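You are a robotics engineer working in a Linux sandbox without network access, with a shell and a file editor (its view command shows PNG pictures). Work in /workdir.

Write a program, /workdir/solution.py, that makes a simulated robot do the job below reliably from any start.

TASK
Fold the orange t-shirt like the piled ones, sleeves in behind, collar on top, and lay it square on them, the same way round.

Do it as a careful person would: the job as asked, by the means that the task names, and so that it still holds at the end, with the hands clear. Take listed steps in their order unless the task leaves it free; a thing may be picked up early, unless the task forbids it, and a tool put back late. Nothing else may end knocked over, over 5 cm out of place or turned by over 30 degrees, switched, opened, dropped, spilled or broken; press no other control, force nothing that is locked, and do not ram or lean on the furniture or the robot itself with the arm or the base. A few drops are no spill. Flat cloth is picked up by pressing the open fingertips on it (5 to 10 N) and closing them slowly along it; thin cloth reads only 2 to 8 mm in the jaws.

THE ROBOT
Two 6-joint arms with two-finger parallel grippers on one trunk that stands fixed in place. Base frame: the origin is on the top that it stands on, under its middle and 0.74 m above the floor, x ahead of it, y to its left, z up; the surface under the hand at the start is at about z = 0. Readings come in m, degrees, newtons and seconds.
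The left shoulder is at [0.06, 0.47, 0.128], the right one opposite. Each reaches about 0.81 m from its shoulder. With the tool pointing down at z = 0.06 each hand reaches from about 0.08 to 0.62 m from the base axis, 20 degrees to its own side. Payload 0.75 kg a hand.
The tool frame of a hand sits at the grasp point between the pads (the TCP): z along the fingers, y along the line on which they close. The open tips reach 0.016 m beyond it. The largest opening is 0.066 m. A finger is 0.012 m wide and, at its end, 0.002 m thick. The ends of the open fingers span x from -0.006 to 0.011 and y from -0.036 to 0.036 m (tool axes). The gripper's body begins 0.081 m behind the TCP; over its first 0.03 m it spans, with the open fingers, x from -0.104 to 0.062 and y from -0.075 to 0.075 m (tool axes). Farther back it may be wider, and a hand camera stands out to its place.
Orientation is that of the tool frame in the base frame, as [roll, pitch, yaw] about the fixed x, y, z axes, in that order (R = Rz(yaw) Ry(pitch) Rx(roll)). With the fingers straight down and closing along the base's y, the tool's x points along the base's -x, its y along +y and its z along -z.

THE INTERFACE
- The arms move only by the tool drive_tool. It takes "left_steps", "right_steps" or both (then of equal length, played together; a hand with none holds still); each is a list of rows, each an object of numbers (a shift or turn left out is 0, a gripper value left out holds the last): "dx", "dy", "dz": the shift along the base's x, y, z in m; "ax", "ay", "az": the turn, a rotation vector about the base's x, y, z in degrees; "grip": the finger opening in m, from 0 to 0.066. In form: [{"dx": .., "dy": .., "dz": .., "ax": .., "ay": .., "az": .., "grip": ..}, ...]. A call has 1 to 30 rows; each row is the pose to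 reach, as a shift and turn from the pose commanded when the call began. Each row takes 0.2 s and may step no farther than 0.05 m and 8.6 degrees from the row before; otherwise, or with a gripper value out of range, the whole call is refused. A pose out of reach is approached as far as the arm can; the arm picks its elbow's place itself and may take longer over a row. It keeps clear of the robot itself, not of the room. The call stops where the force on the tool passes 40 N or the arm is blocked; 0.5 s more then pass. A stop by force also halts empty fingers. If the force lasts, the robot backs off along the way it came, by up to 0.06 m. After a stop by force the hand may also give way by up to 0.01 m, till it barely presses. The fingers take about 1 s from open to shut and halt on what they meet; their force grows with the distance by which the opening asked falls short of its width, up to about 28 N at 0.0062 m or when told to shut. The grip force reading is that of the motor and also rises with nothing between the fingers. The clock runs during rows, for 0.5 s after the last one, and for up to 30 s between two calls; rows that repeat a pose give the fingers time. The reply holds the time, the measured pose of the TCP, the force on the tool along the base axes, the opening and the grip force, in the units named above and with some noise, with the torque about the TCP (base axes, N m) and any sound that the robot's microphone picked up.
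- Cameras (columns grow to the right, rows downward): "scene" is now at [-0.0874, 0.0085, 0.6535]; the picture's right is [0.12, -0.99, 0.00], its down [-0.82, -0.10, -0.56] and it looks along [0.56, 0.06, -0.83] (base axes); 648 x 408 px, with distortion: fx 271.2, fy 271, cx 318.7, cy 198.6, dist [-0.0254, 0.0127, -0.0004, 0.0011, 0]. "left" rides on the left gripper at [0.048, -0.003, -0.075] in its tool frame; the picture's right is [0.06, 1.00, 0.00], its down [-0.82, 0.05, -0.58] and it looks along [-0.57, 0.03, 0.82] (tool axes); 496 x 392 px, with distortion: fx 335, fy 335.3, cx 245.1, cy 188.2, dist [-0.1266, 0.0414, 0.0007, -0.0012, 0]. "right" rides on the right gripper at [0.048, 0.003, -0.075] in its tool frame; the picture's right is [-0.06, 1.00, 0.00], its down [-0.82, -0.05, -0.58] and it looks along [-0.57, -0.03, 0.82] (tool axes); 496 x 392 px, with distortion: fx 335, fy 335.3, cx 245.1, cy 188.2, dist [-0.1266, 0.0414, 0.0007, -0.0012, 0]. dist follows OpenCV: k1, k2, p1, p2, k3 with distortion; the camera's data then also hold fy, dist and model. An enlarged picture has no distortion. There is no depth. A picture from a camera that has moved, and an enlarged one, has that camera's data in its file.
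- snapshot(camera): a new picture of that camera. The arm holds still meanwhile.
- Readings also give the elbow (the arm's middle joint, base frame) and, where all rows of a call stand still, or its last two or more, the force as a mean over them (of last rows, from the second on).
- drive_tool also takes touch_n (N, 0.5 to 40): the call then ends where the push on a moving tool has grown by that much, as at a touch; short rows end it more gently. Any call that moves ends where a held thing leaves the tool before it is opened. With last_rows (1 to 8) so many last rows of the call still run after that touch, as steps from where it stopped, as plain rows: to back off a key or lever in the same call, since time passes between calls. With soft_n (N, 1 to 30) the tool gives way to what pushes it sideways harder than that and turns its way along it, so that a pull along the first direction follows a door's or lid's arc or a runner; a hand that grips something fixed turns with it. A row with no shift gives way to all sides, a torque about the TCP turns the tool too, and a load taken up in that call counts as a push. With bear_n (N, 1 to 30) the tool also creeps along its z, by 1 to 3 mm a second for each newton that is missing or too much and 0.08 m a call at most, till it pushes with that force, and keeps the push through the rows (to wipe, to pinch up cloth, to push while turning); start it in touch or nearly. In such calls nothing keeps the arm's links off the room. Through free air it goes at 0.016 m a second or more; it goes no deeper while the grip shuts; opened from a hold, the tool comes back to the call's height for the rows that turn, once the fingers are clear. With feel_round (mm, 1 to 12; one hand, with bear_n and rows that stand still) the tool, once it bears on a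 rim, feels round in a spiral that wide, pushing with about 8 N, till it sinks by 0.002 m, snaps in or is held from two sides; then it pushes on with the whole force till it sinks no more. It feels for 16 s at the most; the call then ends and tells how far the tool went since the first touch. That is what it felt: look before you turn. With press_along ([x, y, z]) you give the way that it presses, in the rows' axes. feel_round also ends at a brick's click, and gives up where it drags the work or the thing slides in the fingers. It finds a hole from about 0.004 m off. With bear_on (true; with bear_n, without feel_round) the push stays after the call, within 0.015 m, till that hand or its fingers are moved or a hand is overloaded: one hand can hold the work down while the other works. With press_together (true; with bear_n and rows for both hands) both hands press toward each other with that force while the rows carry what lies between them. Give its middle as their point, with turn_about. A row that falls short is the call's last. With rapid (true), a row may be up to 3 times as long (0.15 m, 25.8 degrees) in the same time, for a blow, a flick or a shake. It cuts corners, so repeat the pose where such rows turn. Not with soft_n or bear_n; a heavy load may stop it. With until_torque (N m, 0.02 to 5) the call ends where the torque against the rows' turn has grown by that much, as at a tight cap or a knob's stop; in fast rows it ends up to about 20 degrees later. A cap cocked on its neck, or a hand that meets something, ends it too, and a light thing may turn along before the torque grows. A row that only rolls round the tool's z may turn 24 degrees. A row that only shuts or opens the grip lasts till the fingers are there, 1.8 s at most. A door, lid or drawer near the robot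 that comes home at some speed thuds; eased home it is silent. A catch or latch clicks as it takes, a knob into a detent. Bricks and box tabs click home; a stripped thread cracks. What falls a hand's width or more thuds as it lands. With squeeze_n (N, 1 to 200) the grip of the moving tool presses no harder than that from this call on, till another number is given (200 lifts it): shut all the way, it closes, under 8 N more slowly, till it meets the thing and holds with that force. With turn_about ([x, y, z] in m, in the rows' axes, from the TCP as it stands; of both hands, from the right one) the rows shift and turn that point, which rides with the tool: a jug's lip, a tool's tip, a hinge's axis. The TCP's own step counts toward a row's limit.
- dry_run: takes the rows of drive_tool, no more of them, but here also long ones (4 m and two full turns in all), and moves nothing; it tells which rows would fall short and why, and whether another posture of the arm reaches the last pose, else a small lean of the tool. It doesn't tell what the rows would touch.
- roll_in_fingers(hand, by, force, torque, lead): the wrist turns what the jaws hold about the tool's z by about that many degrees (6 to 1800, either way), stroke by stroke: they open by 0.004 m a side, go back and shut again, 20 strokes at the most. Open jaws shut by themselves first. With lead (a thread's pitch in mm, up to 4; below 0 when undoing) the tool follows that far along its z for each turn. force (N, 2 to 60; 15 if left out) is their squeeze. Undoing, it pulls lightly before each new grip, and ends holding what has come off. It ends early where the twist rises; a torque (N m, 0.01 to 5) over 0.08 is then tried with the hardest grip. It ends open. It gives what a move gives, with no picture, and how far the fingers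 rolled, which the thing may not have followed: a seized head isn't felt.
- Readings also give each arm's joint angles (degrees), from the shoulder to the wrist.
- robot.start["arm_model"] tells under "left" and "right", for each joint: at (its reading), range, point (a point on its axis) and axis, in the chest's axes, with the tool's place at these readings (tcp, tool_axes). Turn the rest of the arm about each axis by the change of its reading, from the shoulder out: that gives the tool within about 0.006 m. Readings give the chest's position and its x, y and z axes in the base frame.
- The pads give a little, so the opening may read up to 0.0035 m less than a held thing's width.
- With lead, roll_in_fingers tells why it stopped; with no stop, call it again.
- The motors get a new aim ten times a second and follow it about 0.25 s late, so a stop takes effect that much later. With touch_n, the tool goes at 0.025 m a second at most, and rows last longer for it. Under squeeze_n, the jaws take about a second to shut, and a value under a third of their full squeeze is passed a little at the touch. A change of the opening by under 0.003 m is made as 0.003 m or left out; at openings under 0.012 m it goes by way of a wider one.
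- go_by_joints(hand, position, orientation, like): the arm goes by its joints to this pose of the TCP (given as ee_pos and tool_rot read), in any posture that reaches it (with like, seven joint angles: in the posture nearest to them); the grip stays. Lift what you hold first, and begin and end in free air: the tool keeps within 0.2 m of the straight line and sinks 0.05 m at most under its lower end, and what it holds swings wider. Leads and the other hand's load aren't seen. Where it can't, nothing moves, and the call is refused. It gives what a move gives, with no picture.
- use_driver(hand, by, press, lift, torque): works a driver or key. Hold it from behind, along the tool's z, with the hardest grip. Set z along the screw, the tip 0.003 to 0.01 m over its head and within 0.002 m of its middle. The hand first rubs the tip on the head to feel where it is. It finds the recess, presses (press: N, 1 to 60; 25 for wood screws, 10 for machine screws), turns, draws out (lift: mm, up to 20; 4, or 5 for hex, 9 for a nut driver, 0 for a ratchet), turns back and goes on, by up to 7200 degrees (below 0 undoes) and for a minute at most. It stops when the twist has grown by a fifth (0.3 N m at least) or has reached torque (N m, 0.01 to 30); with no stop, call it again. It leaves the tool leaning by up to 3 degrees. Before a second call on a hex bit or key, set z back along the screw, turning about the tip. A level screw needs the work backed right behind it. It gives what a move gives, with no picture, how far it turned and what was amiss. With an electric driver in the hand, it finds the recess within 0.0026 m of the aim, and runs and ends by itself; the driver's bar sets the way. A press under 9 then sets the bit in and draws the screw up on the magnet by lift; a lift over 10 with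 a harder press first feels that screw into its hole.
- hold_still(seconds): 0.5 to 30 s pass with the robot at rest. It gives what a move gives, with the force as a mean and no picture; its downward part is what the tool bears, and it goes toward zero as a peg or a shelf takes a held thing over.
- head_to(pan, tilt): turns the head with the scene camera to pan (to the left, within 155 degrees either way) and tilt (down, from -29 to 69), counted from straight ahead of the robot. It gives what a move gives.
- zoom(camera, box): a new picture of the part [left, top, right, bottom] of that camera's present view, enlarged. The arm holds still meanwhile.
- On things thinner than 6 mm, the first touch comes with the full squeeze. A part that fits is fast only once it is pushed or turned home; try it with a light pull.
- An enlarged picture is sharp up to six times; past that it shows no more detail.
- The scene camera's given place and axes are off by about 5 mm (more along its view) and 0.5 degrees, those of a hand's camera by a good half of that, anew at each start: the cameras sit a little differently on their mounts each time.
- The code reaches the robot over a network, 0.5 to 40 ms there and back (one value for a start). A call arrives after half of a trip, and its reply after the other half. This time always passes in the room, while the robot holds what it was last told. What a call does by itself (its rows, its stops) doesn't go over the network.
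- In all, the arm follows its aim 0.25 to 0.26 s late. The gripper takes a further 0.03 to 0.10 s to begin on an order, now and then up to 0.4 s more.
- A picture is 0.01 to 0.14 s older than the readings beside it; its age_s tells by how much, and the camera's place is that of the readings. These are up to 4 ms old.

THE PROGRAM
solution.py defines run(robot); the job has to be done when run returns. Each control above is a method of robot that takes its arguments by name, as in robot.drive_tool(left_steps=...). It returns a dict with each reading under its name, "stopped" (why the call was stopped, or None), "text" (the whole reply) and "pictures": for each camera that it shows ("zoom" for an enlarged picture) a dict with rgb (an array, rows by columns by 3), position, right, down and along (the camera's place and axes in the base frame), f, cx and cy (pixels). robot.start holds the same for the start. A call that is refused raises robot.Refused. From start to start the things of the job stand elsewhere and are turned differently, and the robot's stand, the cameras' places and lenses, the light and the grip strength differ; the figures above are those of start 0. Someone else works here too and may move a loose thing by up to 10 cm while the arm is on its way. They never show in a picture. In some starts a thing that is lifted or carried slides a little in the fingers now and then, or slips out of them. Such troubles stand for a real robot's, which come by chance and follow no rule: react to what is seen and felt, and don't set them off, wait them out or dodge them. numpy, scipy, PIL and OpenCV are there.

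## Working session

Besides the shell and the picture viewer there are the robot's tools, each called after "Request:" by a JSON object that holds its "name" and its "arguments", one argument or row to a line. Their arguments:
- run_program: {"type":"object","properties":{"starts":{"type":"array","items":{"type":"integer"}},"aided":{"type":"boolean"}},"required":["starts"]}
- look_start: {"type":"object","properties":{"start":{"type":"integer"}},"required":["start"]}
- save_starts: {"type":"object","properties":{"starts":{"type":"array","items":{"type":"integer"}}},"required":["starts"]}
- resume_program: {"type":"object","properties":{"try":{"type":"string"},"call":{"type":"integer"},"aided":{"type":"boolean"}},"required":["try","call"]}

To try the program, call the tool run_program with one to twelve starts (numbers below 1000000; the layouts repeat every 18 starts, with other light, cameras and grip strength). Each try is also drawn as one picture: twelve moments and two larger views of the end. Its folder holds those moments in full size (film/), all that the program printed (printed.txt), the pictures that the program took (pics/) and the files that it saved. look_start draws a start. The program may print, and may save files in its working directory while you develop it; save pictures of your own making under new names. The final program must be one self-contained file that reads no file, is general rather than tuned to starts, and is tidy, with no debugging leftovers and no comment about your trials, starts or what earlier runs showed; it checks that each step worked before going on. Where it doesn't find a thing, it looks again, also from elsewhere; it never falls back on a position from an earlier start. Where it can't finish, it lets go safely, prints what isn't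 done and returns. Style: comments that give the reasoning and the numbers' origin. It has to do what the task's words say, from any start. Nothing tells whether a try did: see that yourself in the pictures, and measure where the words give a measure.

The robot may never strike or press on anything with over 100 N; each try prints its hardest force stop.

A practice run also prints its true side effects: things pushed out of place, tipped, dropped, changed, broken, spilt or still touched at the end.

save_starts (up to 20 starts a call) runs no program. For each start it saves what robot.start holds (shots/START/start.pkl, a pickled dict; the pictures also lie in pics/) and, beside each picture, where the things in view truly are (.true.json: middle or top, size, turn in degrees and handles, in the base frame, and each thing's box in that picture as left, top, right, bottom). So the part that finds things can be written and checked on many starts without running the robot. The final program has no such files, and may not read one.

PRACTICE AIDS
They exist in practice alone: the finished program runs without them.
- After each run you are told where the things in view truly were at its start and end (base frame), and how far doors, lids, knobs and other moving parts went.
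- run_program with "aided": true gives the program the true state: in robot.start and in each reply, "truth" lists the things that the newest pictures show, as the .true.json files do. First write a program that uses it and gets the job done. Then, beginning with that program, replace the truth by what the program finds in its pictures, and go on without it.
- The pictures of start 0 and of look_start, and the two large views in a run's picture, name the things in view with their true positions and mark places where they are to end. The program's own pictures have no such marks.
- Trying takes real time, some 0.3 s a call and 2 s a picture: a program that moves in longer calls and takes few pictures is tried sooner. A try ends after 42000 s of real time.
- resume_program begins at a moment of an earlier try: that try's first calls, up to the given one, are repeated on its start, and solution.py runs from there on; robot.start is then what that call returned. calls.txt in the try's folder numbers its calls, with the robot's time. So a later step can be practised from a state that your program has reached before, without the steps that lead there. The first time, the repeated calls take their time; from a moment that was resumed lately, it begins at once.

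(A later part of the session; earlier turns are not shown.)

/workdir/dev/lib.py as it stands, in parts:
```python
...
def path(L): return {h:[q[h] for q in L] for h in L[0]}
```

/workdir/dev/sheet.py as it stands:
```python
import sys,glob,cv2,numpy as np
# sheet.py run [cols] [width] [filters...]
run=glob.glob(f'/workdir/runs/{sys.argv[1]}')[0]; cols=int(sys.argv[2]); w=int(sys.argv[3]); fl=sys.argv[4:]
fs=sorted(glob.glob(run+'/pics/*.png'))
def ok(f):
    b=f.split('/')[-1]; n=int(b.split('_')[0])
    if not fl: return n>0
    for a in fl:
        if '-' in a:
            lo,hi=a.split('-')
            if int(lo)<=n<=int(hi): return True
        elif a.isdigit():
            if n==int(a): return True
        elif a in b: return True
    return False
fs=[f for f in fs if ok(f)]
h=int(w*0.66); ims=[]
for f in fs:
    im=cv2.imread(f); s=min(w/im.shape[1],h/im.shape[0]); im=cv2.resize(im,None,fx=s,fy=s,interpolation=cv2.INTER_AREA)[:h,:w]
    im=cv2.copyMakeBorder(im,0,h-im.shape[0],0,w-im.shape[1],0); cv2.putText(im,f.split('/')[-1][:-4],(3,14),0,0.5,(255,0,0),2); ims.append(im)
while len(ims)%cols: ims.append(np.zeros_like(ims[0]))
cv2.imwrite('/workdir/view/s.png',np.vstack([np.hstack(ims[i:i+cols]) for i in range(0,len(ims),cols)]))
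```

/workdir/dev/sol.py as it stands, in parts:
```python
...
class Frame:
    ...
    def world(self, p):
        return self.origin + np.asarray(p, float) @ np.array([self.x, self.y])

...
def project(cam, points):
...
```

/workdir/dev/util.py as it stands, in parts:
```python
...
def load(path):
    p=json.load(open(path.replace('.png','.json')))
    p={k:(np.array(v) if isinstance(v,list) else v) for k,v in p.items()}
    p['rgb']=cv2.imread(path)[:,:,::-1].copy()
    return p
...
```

```bash
cd /workdir; cat runs/008_start0/log.txt | cut -c1-200; for n in 1 3 8 2 9 13 17; do echo == $n; grep -E 'pinch [0-9]|aim|Shape|Failed|Error|flap|widths' runs/008_start$n/log.txt | cut -c1-200; done
```

```text
{'pinch_n': 2.0, 'pinch_w': 0.04, 'mirror': False, 's': 0.08, 'far_u': 0.29, 'apex': 0.3, 'back': 0.17, 'slack': 0.007, 'alpha': 55.0}
  1 park                   t=2.8 (8s) L [238 558 299] Fz -1.9 w 66.1/0 | R [ 237 -557  303] Fz -1.4 w 66.1/0 
  3   [scene]
{'name': 'folded work t-shirt', 'centre': [0.38, -0.591, 0.029], 'size': [0.286, 0.372, 0.02], 'yaw': -99.0, 'tilt': 0, 'foot_top_z': [0.02, 0.039]}
  6 push_test              t=11.2 (32s) R [ 353 -780   31] Fz 0.8 w 59.9/0 
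  7 push_test              t=13.8 (41s) R [ 352 -734   16] Fz -0.1 w 59.9/0 
[2.5, -3.8, -0.1]
  8   [scene]
TRUTH [([0.394, -0.592, 0.009], -101.0), ([0.38, -0.581, 0.029], -99.0)]
  9 push_test              t=15.5 (51s) R [ 361 -710   25] Fz -0.3 w 59.9/0 
[2.4, -3.0, -0.3]
 10   [scene]
TRUTH [([0.397, -0.571, 0.009], -99.0), ([0.382, -0.558, 0.029], -97.0)]
 11 push_test              t=17.7 (63s) R [ 369 -671   31] Fz 0.7 w 59.9/0 
[2.5, -4.4, 0.7]
 12   [scene]
TRUTH [([0.402, -0.537, 0.009], -96.0), ([0.386, -0.523, 0.029], -93.0)]
 13 push_test              t=21.1 (75s) R [ 392 -535   72] Fz 1.6 w 40.0/0 
 14 push_test.bear         t=22.7 (79s) R [ 391 -535   61] Fz 1.0 w 40.0/0 
 15 push_test.bear         t=23.8 (83s) R [ 391 -535   56] Fz 0.4 w 40.0/0 
 16 push_test.bear         t=24.9 (89s) R [ 392 -535   54] Fz 5.2 w 40.0/0 
 17   [scene]
TRUTH [([0.386, -0.523, 0.028], -93.0), ([0.402, -0.536, 0.009], -96.0)]
 18 push_test              t=26.1 (97s) R [ 391 -587   52] Fz 5.5 w 40.0/0 
[-2.4, 4.4, 5.5]
 19   [scene]
TRUTH [([0.384, -0.574, 0.028], -90.0), ([0.401, -0.583, 0.009], -93.0)]
 20 push_test              t=27.3 (105s) R [ 391 -593  140] Fz -1.3 w 40.0/0 
== 1
  pinch 2.0 0.0049
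  pinch 1.0 0.0051
  pinch 1.0 0.0054
  pinch 1.0 0.0052
    raise Failed('shoulder')
sol.Failed: shoulder
== 3
  pinch 2.0 0.0039
  pinch 1.0 0.0038
  pinch 1.0 0.0035
  pinch 1.0 0.0036
    raise Failed('shoulder')
sol.Failed: shoulder
== 8
  pinch 2.0 0.0032
  aim right -3.469446951953614e-17 0.024999999999999967
Shape Frame([ 0.36  -0.001], -0.1) length 0.664 widths 0.430 0.397 collar->low 0.185 ->high 0.245 notch 0.022 area 0.278
    raise Failed('out of reach')
sol.Failed: out of reach
== 2
  pinch 2.5 0.0045
  pinch 1.5 0.0067
  pinch 1.0 0.0067
  pinch 1.0 0.0066
    raise Failed('shoulder')
sol.Failed: shoulder
== 9
  pinch 2.0 0.0065
  pinch 1.0 0.006
  pinch 1.0 0.0054
  pinch 1.0 0.0048
    raise Failed('shoulder')
sol.Failed: shoulder
== 13
  pinch 2.0 0.0034
  pinch 1.0 0.0026
  aim left -0.01700000000000005 0.003999999999999948
    raise Failed('missed')
sol.Failed: missed
== 17
  pinch 2.5 0.0065
  pinch 1.5 0.0072
  pinch 1.0 0.0065
  pinch 1.0 0.0061
    raise Failed('shoulder')
sol.Failed: shoulder
```

```bash
cd /workdir; python dev/sheet.py 008_start6 4 480 scene; python dev/grid.py 008 250 left,right 0,1,2,3,4,5,6,7 1,2,3,8,9,13,17
```

```text
(no output)
```

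View /workdir/view/s.png

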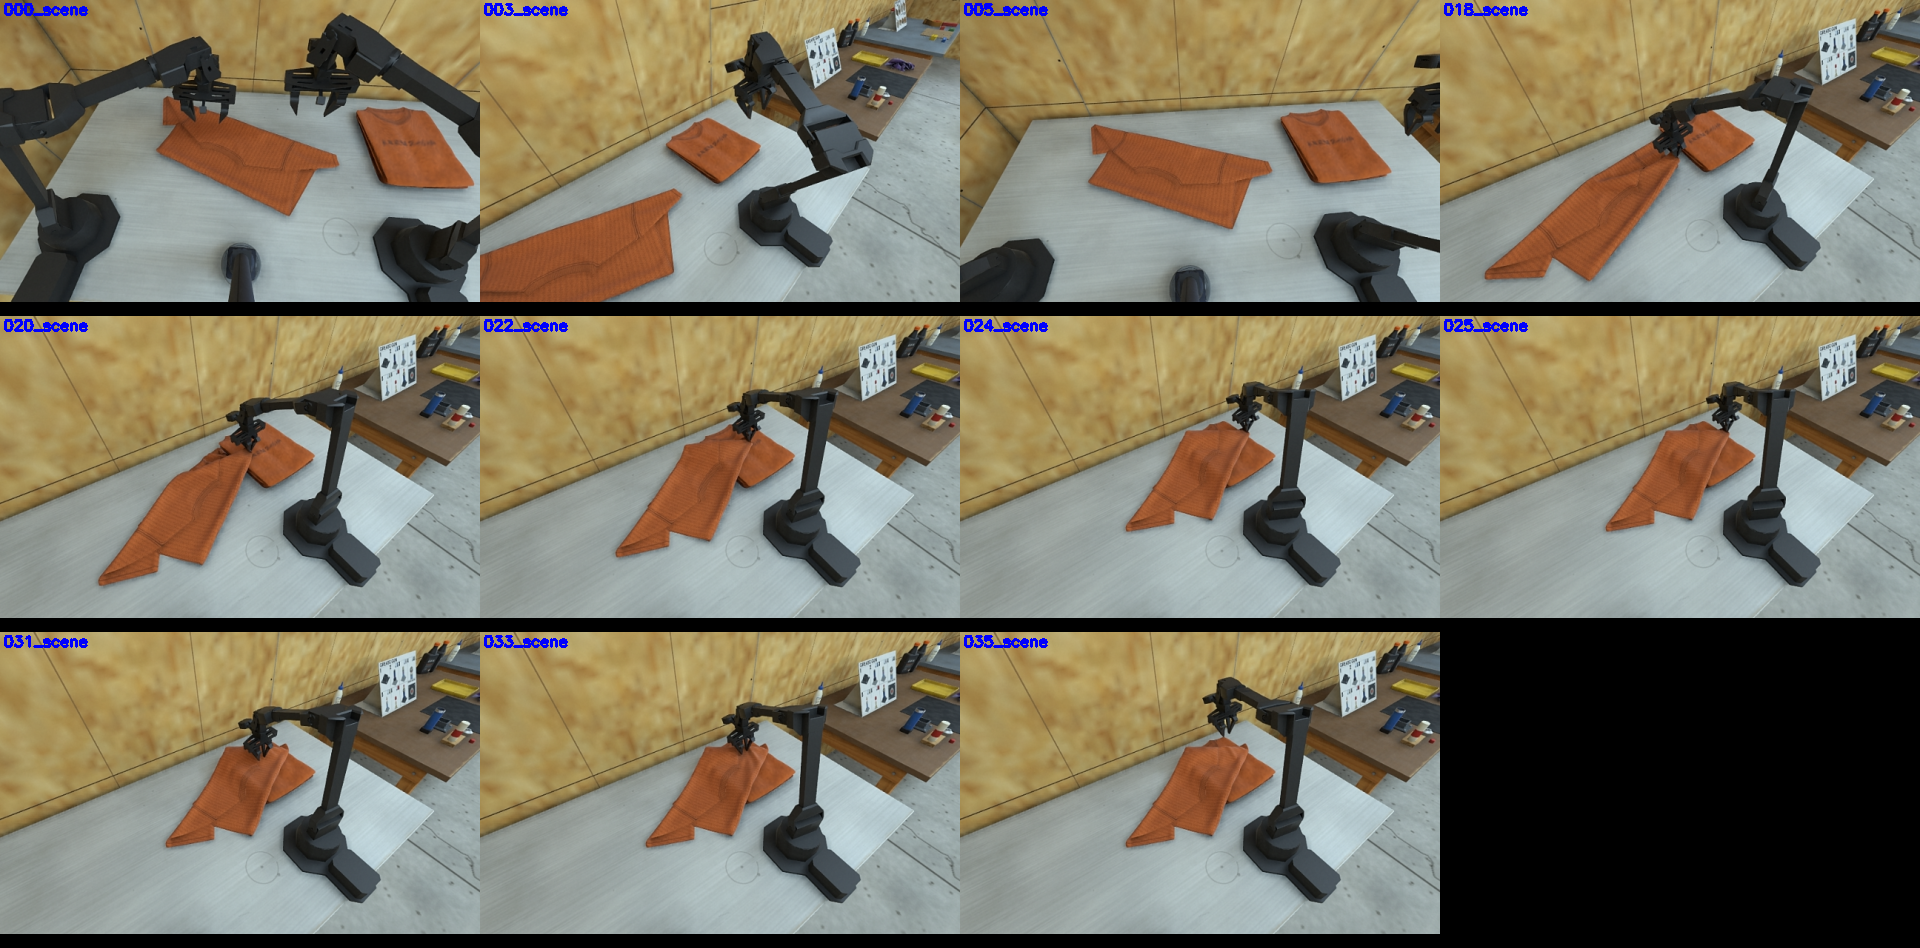

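View /workdir/view/g.png

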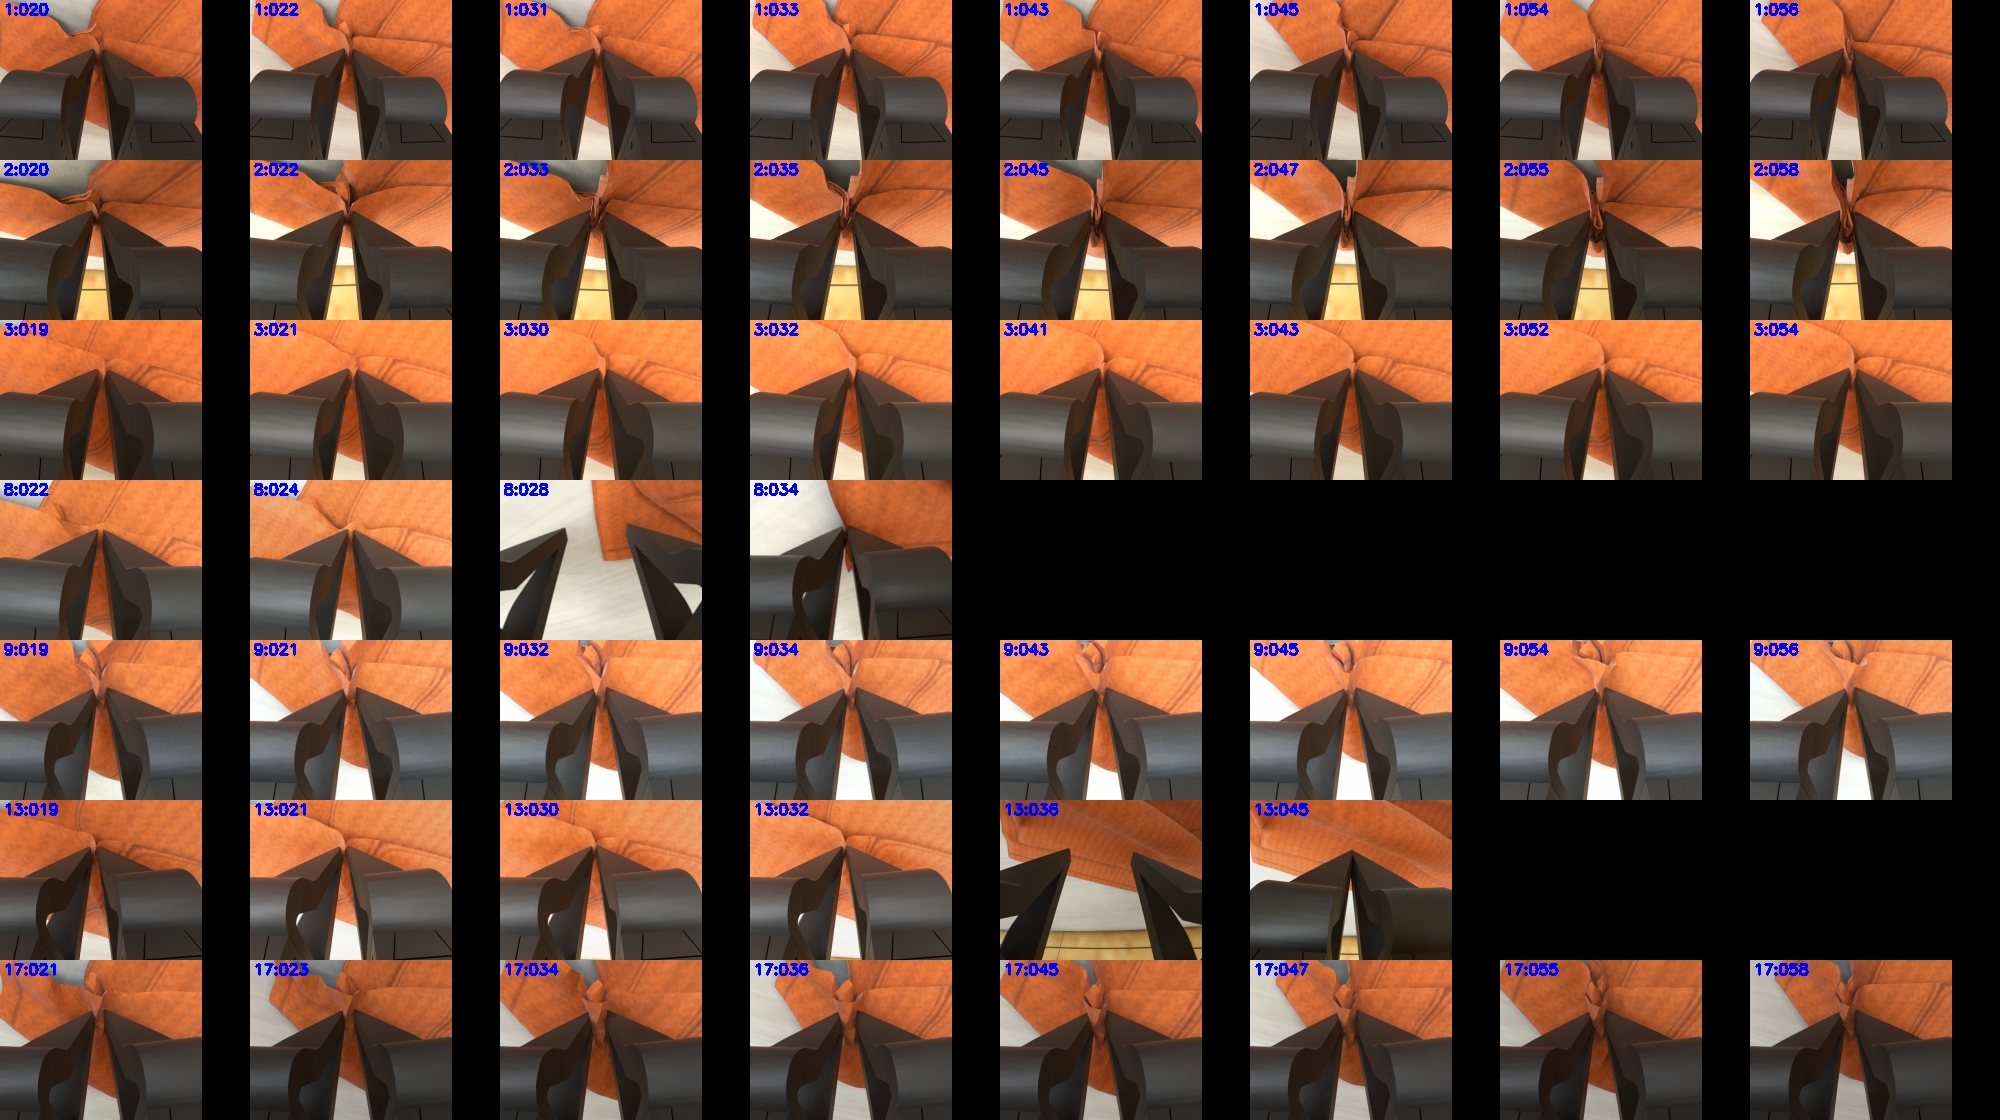

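```bash
cd /workdir; python dev/grid.py 008 400 scene 2,3,4,5,6 8,13; cp view/g.png view/g1.png; python dev/sheet.py 008_start8 3 640 38-60; grep -v '^ *>' runs/008_start8/log.txt | sed -n 22,50p | cut -c1-170
```

```text
 20   [left]
  pinch 2.0 0.0032
 21 first_side.carry       t=35.9 (1081s) L [345 156 175] Fz -1.1 w 3.1/10 
 22   [scene]
 23 first_side.grasp       t=39.0 (1189s) R [296 -56  57] Fz 0.9 w 44.4/0 
 24   [right]
  aim right -3.469446951953614e-17 0.024999999999999967
 25 first_side.grasp       t=40.0 (1219s) R [322 -69  45] Fz 1.3 w 44.4/0 
 26 first_side.grasp       t=40.9 (1247s) R [321 -68  24] Fz 0.4 w 44.4/0 
 27 grasp.bear             t=42.2 (1293s) R [322 -66  16] Fz 6.2 w 44.0/0 
 28 first_side.grasp       t=43.6 (1341s) R [322 -66  17] Fz 6.3 w 2.0/33 
 29   [right]
 30 first_side.carry       t=47.2 (1454s) L [378 257 425] Fz -4.5 w 2.6/9 | R [ 380 -297  401] Fz -4.8 w 2.0/33 
 31   [scene]
 32 first_side.carry       t=50.0 (1514s) L [572 258 578] Fz -3.2 w 2.6/8 | R [ 571 -298  564] Fz -4.4 w 2.0/33 
 33   [scene]
 34 first_side.carry       t=54.4 (1623s) L [100 265 119] Fz -0.2 w 2.0/6 | R [ 117 -305  116] Fz 0.6 w 2.0/33 
 35   [scene]
 36 first_side.carry       t=56.7 (1691s) L [243 264  32] Fz 0.5 w 2.2/7 | R [ 230 -303   35] Fz 0.6 w 2.0/33 
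 37   [scene]
 38 first_side.release     t=57.9 (1727s) L [244 263  32] Fz -0.6 w 35.2/0 | R [ 231 -302   34] Fz -0.5 w 35.0/0 
 39 first_side.release     t=58.8 (1748s) L [244 264  94] Fz -1.7 w 35.2/0 | R [ 230 -303   98] Fz -1.4 w 35.0/0 
 40 first_side.park        t=62.7 (1757s) L [243 554 305] Fz -1.5 w 35.2/0 | R [ 244 -556  303] Fz -1.3 w 35.0/0 
 41   [scene]
Shape Frame([ 0.36  -0.001], -0.1) length 0.664 widths 0.430 0.397 collar->low 0.185 ->high 0.245 notch 0.022 area 0.278
Traceback (most recent call last):
  File "solution.py", line 44, in run
    job.first_side(); job.second_side(); job.halve()
                      ~~~~~~~~~~~~~~~^^
```

View /workdir/view/g1.png

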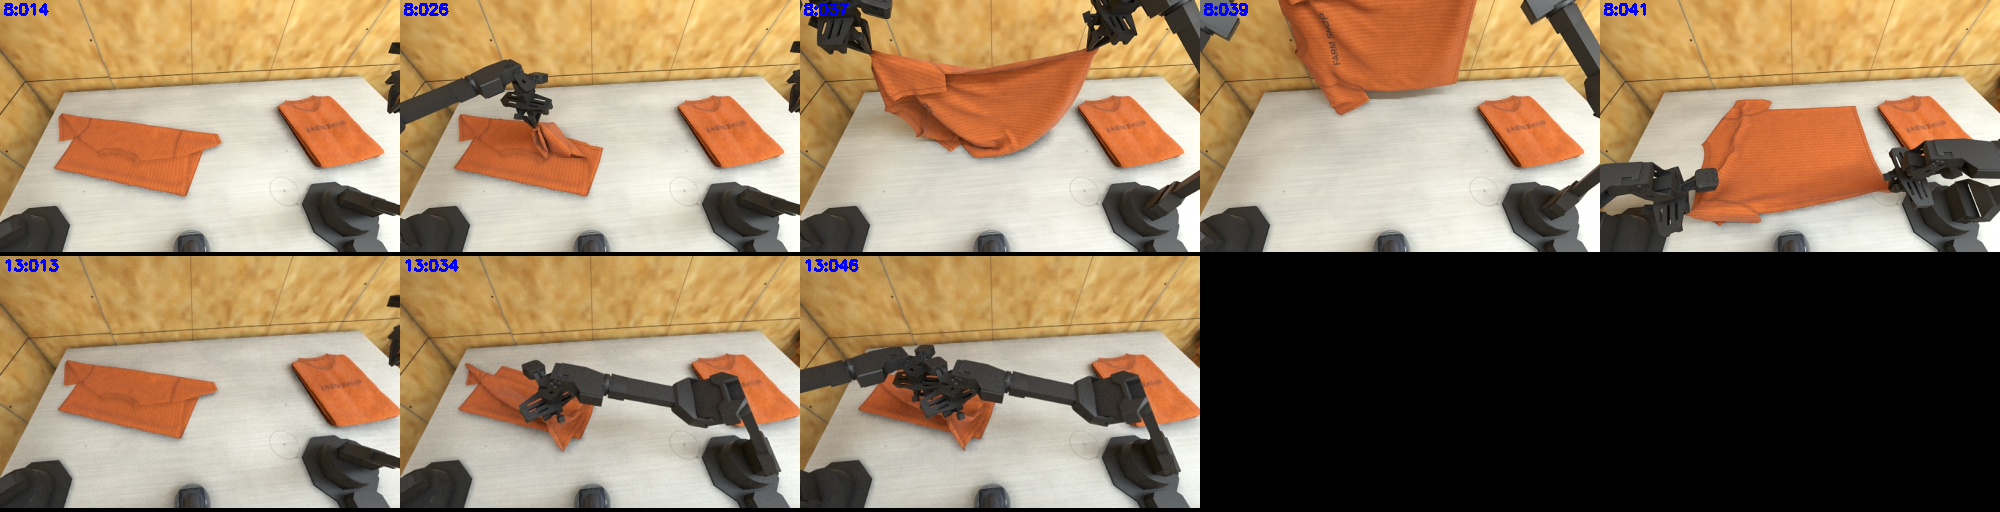

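View /workdir/view/s.png

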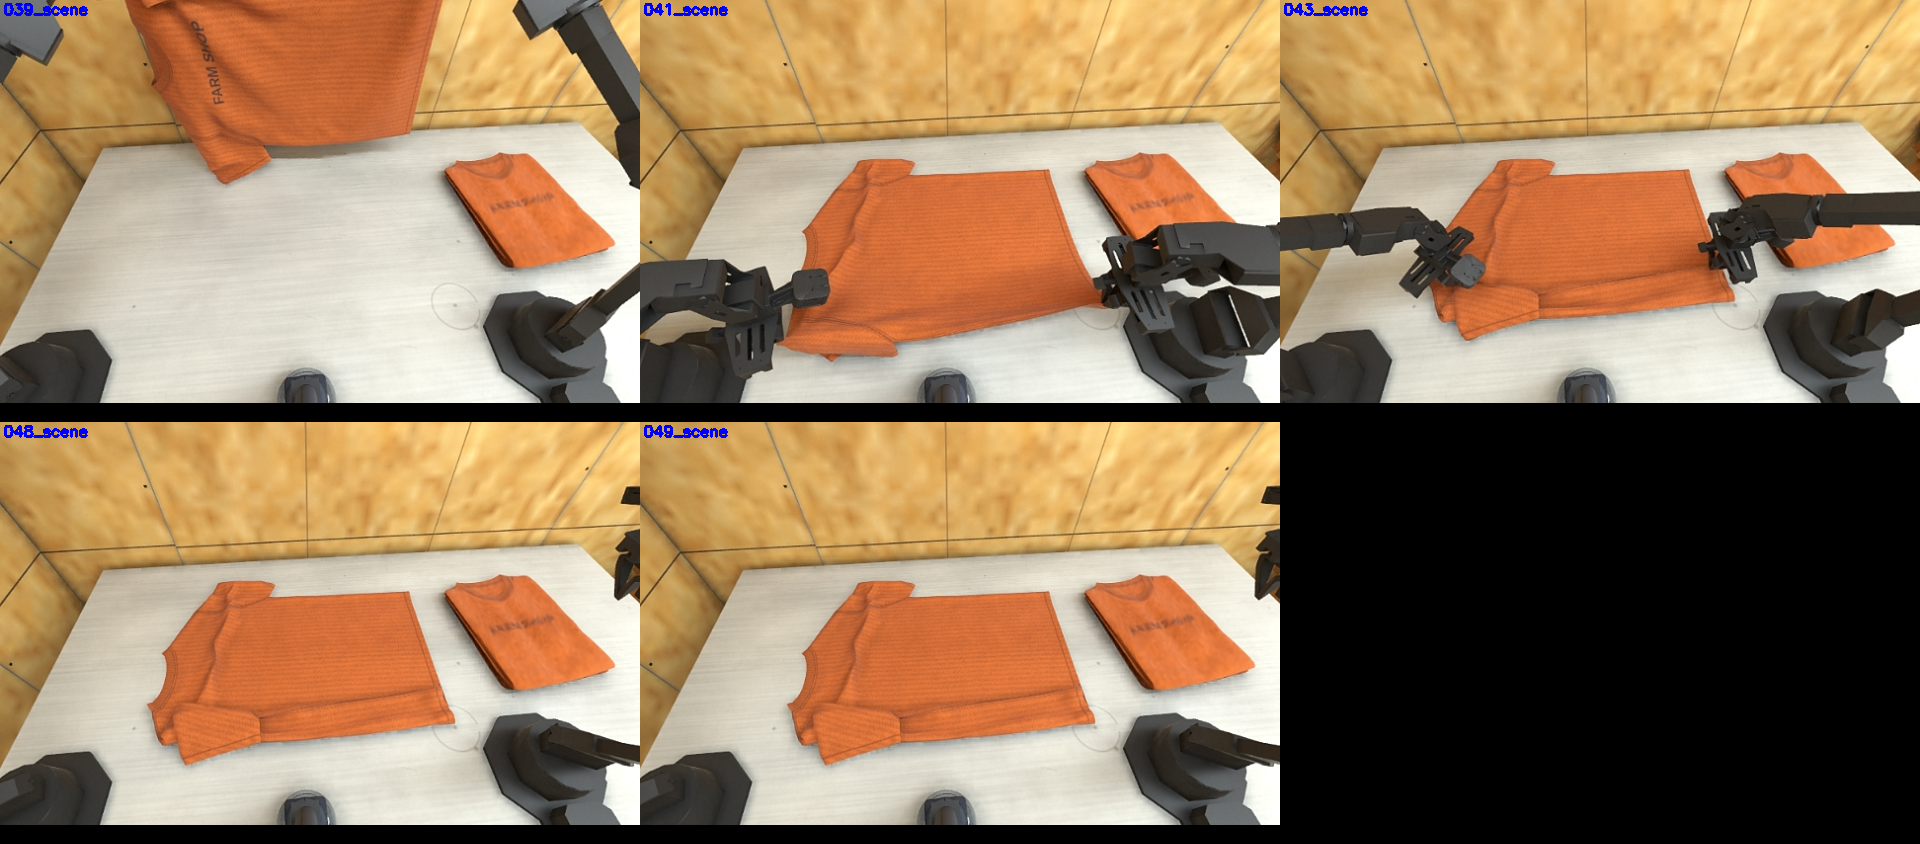

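```bash
cd /workdir; for n in 8 3 13; do echo == $n; grep -E 'take_shoulder|>' runs/008_start$n/log.txt | cut -c1-250 | head -18; done; sed -n 14,24p runs/008_start8/calls.txt | cut -c1-300
```

```text
== 8
 13 first_side.take_shoulder t=23.3 (495s) L [329 -12  62] Fz -1.3 w 39.4/0 
 14 first_side.take_shoulder t=24.2 (498s) L [334 -20  35] Fz 1.0 w 39.4/0 
 15 take_shoulder.bear     t=25.9 (562s) L [334 -20  25] Fz 0.1 w 39.4/0 
 16 take_shoulder.bear     t=27.1 (620s) L [335 -20  21] Fz 2.0 w 39.4/0 
 17 first_side.take_shoulder t=32.6 (953s) L [334 -19  19] Fz 2.3 w 3.2/11 
 19 first_side.take_shoulder t=33.9 (1019s) L [333 -17  43] Fz -1.1 w 3.2/10 
Shape Frame([ 0.36  -0.001], -0.1) length 0.664 widths 0.430 0.397 collar->low 0.185 ->high 0.245 notch 0.022 area 0.278
== 3
 12 first_side.take_shoulder t=22.2 (434s) L [332   4  65] Fz -0.8 w 39.5/0 
 13 first_side.take_shoulder t=23.1 (443s) L [334  -3  33] Fz 0.9 w 39.5/0 
 14 take_shoulder.bear     t=24.9 (512s) L [334  -4  25] Fz 2.6 w 39.5/0 
 15 first_side.take_shoulder t=26.4 (613s) L [334  -3  24] Fz 3.6 w 3.9/32 
 17 first_side.take_shoulder t=27.8 (683s) L [333   1  42] Fz -1.7 w 3.9/33 
 19 first_side.take_shoulder t=28.5 (717s) L [335  -2  38] Fz 0.1 w 3.9/34 
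 20 first_side.take_shoulder t=30.1 (771s) L [335  -2  38] Fz -0.1 w 39.9/0 
 21 first_side.take_shoulder t=30.8 (782s) L [334  -1  52] Fz -0.6 w 39.9/0 
 22 first_side.take_shoulder t=31.7 (791s) L [336  -1  39] Fz 0.2 w 39.9/0 
 23 take_shoulder.bear     t=33.4 (807s) L [336  -2  38] Fz 0.7 w 39.9/0 
 24 first_side.take_shoulder t=37.4 (967s) L [337  -1  30] Fz 1.7 w 3.9/33 
 26 first_side.take_shoulder t=38.8 (1026s) L [336   1  54] Fz -2.1 w 3.8/33 
 28 first_side.take_shoulder t=39.8 (1053s) L [337  -1  44] Fz 0.1 w 3.8/33 
 29 first_side.take_shoulder t=41.1 (1082s) L [337   0  44] Fz 0.0 w 39.8/0 
 30 first_side.take_shoulder t=41.9 (1084s) L [336   3  52] Fz -1.9 w 39.8/0 
 31 first_side.take_shoulder t=42.8 (1093s) L [337  -5  50] Fz 0.8 w 39.8/0 
 32 take_shoulder.bear     t=44.5 (1133s) L [337  -6  45] Fz 1.5 w 39.8/0 
 33 first_side.take_shoulder t=50.0 (1315s) L [336  -4  34] Fz 1.9 w 3.5/33 
== 13
 12 first_side.take_shoulder t=22.6 (411s) R [372   7  62] Fz -0.2 w 40.5/0 
 13 first_side.take_shoulder t=23.5 (417s) R [376  14  34] Fz 0.5 w 40.5/0 
 14 take_shoulder.bear     t=25.2 (465s) R [377  15  23] Fz 2.3 w 40.5/0 
 15 first_side.take_shoulder t=27.3 (581s) R [377  14  20] Fz 4.8 w 3.4/33 
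 17 first_side.take_shoulder t=28.7 (650s) R [374  11  39] Fz -1.7 w 3.4/33 
 19 first_side.take_shoulder t=29.4 (682s) R [375  13  34] Fz -0.3 w 3.4/33 
 20 first_side.take_shoulder t=30.6 (713s) R [376  14  34] Fz 0.1 w 40.5/0 
 21 first_side.take_shoulder t=31.3 (730s) R [375  12  49] Fz -1.2 w 40.5/0 
 22 first_side.take_shoulder t=32.2 (733s) R [376  14  41] Fz 0.3 w 40.5/0 
 23 take_shoulder.bear     t=34.0 (738s) R [375  14  37] Fz 0.6 w 40.5/0 
 24 first_side.take_shoulder t=39.5 (955s) R [376  15  27] Fz 2.0 w 2.6/33 
 26 first_side.take_shoulder t=40.8 (1001s) R [374  12  45] Fz -2.0 w 2.6/32 
      > left hand out of reach, approached as far as the arm can: row 10 (row 10: the arm would meet the other arm; short by 0.04 m and 2.0 degrees)
      > left hand out of reach, approached as far as the arm can: row 1 (row 1: the arm would meet the other arm; short by 0.019 m and 1.0 degrees)
      > left hand out of reach, approached as far as the arm can: row 1 (row 1: the arm would meet the other arm; short by 0.019 m and 1.0 degrees)
      > the left wrist leant on something, up to 7 N
      > the left wrist leant on something, up to 7 N
      > the left wrist leant on something, up to 8 N
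14 24.2 s drive_tool
15 25.9 s drive_tool
16 27.1 s drive_tool
17 32.6 s drive_tool
18 32.6 s snapshot
19 33.9 s drive_tool
20 33.9 s snapshot
21 35.9 s drive_tool
22 35.9 s snapshot
23 39.0 s drive_tool
24 39.1 s snapshot
```

```bash
cd /workdir; grep -E 'TRUTH|folded' runs/008_start6/log.txt | cut -c1-160; cat > /tmp/pv.py <<'E'
import sys,glob,re,ast; sys.path.insert(0,'/workdir/dev')
import util,sol,numpy as np,cv2
from sol import *
ims=[]
for n in (0,1,9,13):
  t=ast.literal_eval([l for l in open(f'runs/007_start{n}/log.txt') if l.startswith("{'name")][0]); fr=Frame(t['centre'],t['yaw']+90)
  col=[]
  for f in ('004_zoom','006_scene'):
    c=util.load(f'runs/007_start{n}/pics/{f}.png')
    r=0.0011; xs=np.arange(0.26,-0.26,-r); ys=np.arange(0.24,-0.22,-r); X,Y=np.meshgrid(xs,ys,indexing='ij')
    W=fr.world(np.stack([X,Y],-1)); uv=project(c,np.concatenate([W,np.full(X.shape+(1,),0.039)],-1))
    im=cv2.remap(c['rgb'],uv[...,0],uv[...,1],cv2.INTER_CUBIC)[:,:,::-1].copy()
    cv2.rectangle(im,(int((0.24-0.143)/r),int((0.26-0.186)/r)),(int((0.24+0.143)/r),int((0.26+0.186)/r)),(255,0,0),1)
    col.append(im)
  ims.append(np.vstack(col))
cv2.imwrite('view/a.png',np.hstack(ims))
E
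python /tmp/pv.py
```

```text
{'name': 'folded work t-shirt', 'centre': [0.442, -0.564, 0.029], 'size': [0.286, 0.372, 0.02], 'yaw': -86.0, 'tilt': 0, 'foot_top_z': [0.02, 0.039]}
TRUTH [([0.442, -0.568, 0.029], -87.0), ([0.458, -0.567, 0.009], -89.0)]
TRUTH [([0.442, -0.568, 0.029], -87.0), ([0.458, -0.567, 0.009], -89.0)]
TRUTH [([0.442, -0.568, 0.029], -87.0), ([0.458, -0.567, 0.009], -89.0)]
TRUTH [([0.442, -0.568, 0.029], -87.0), ([0.458, -0.567, 0.009], -89.0)]
```

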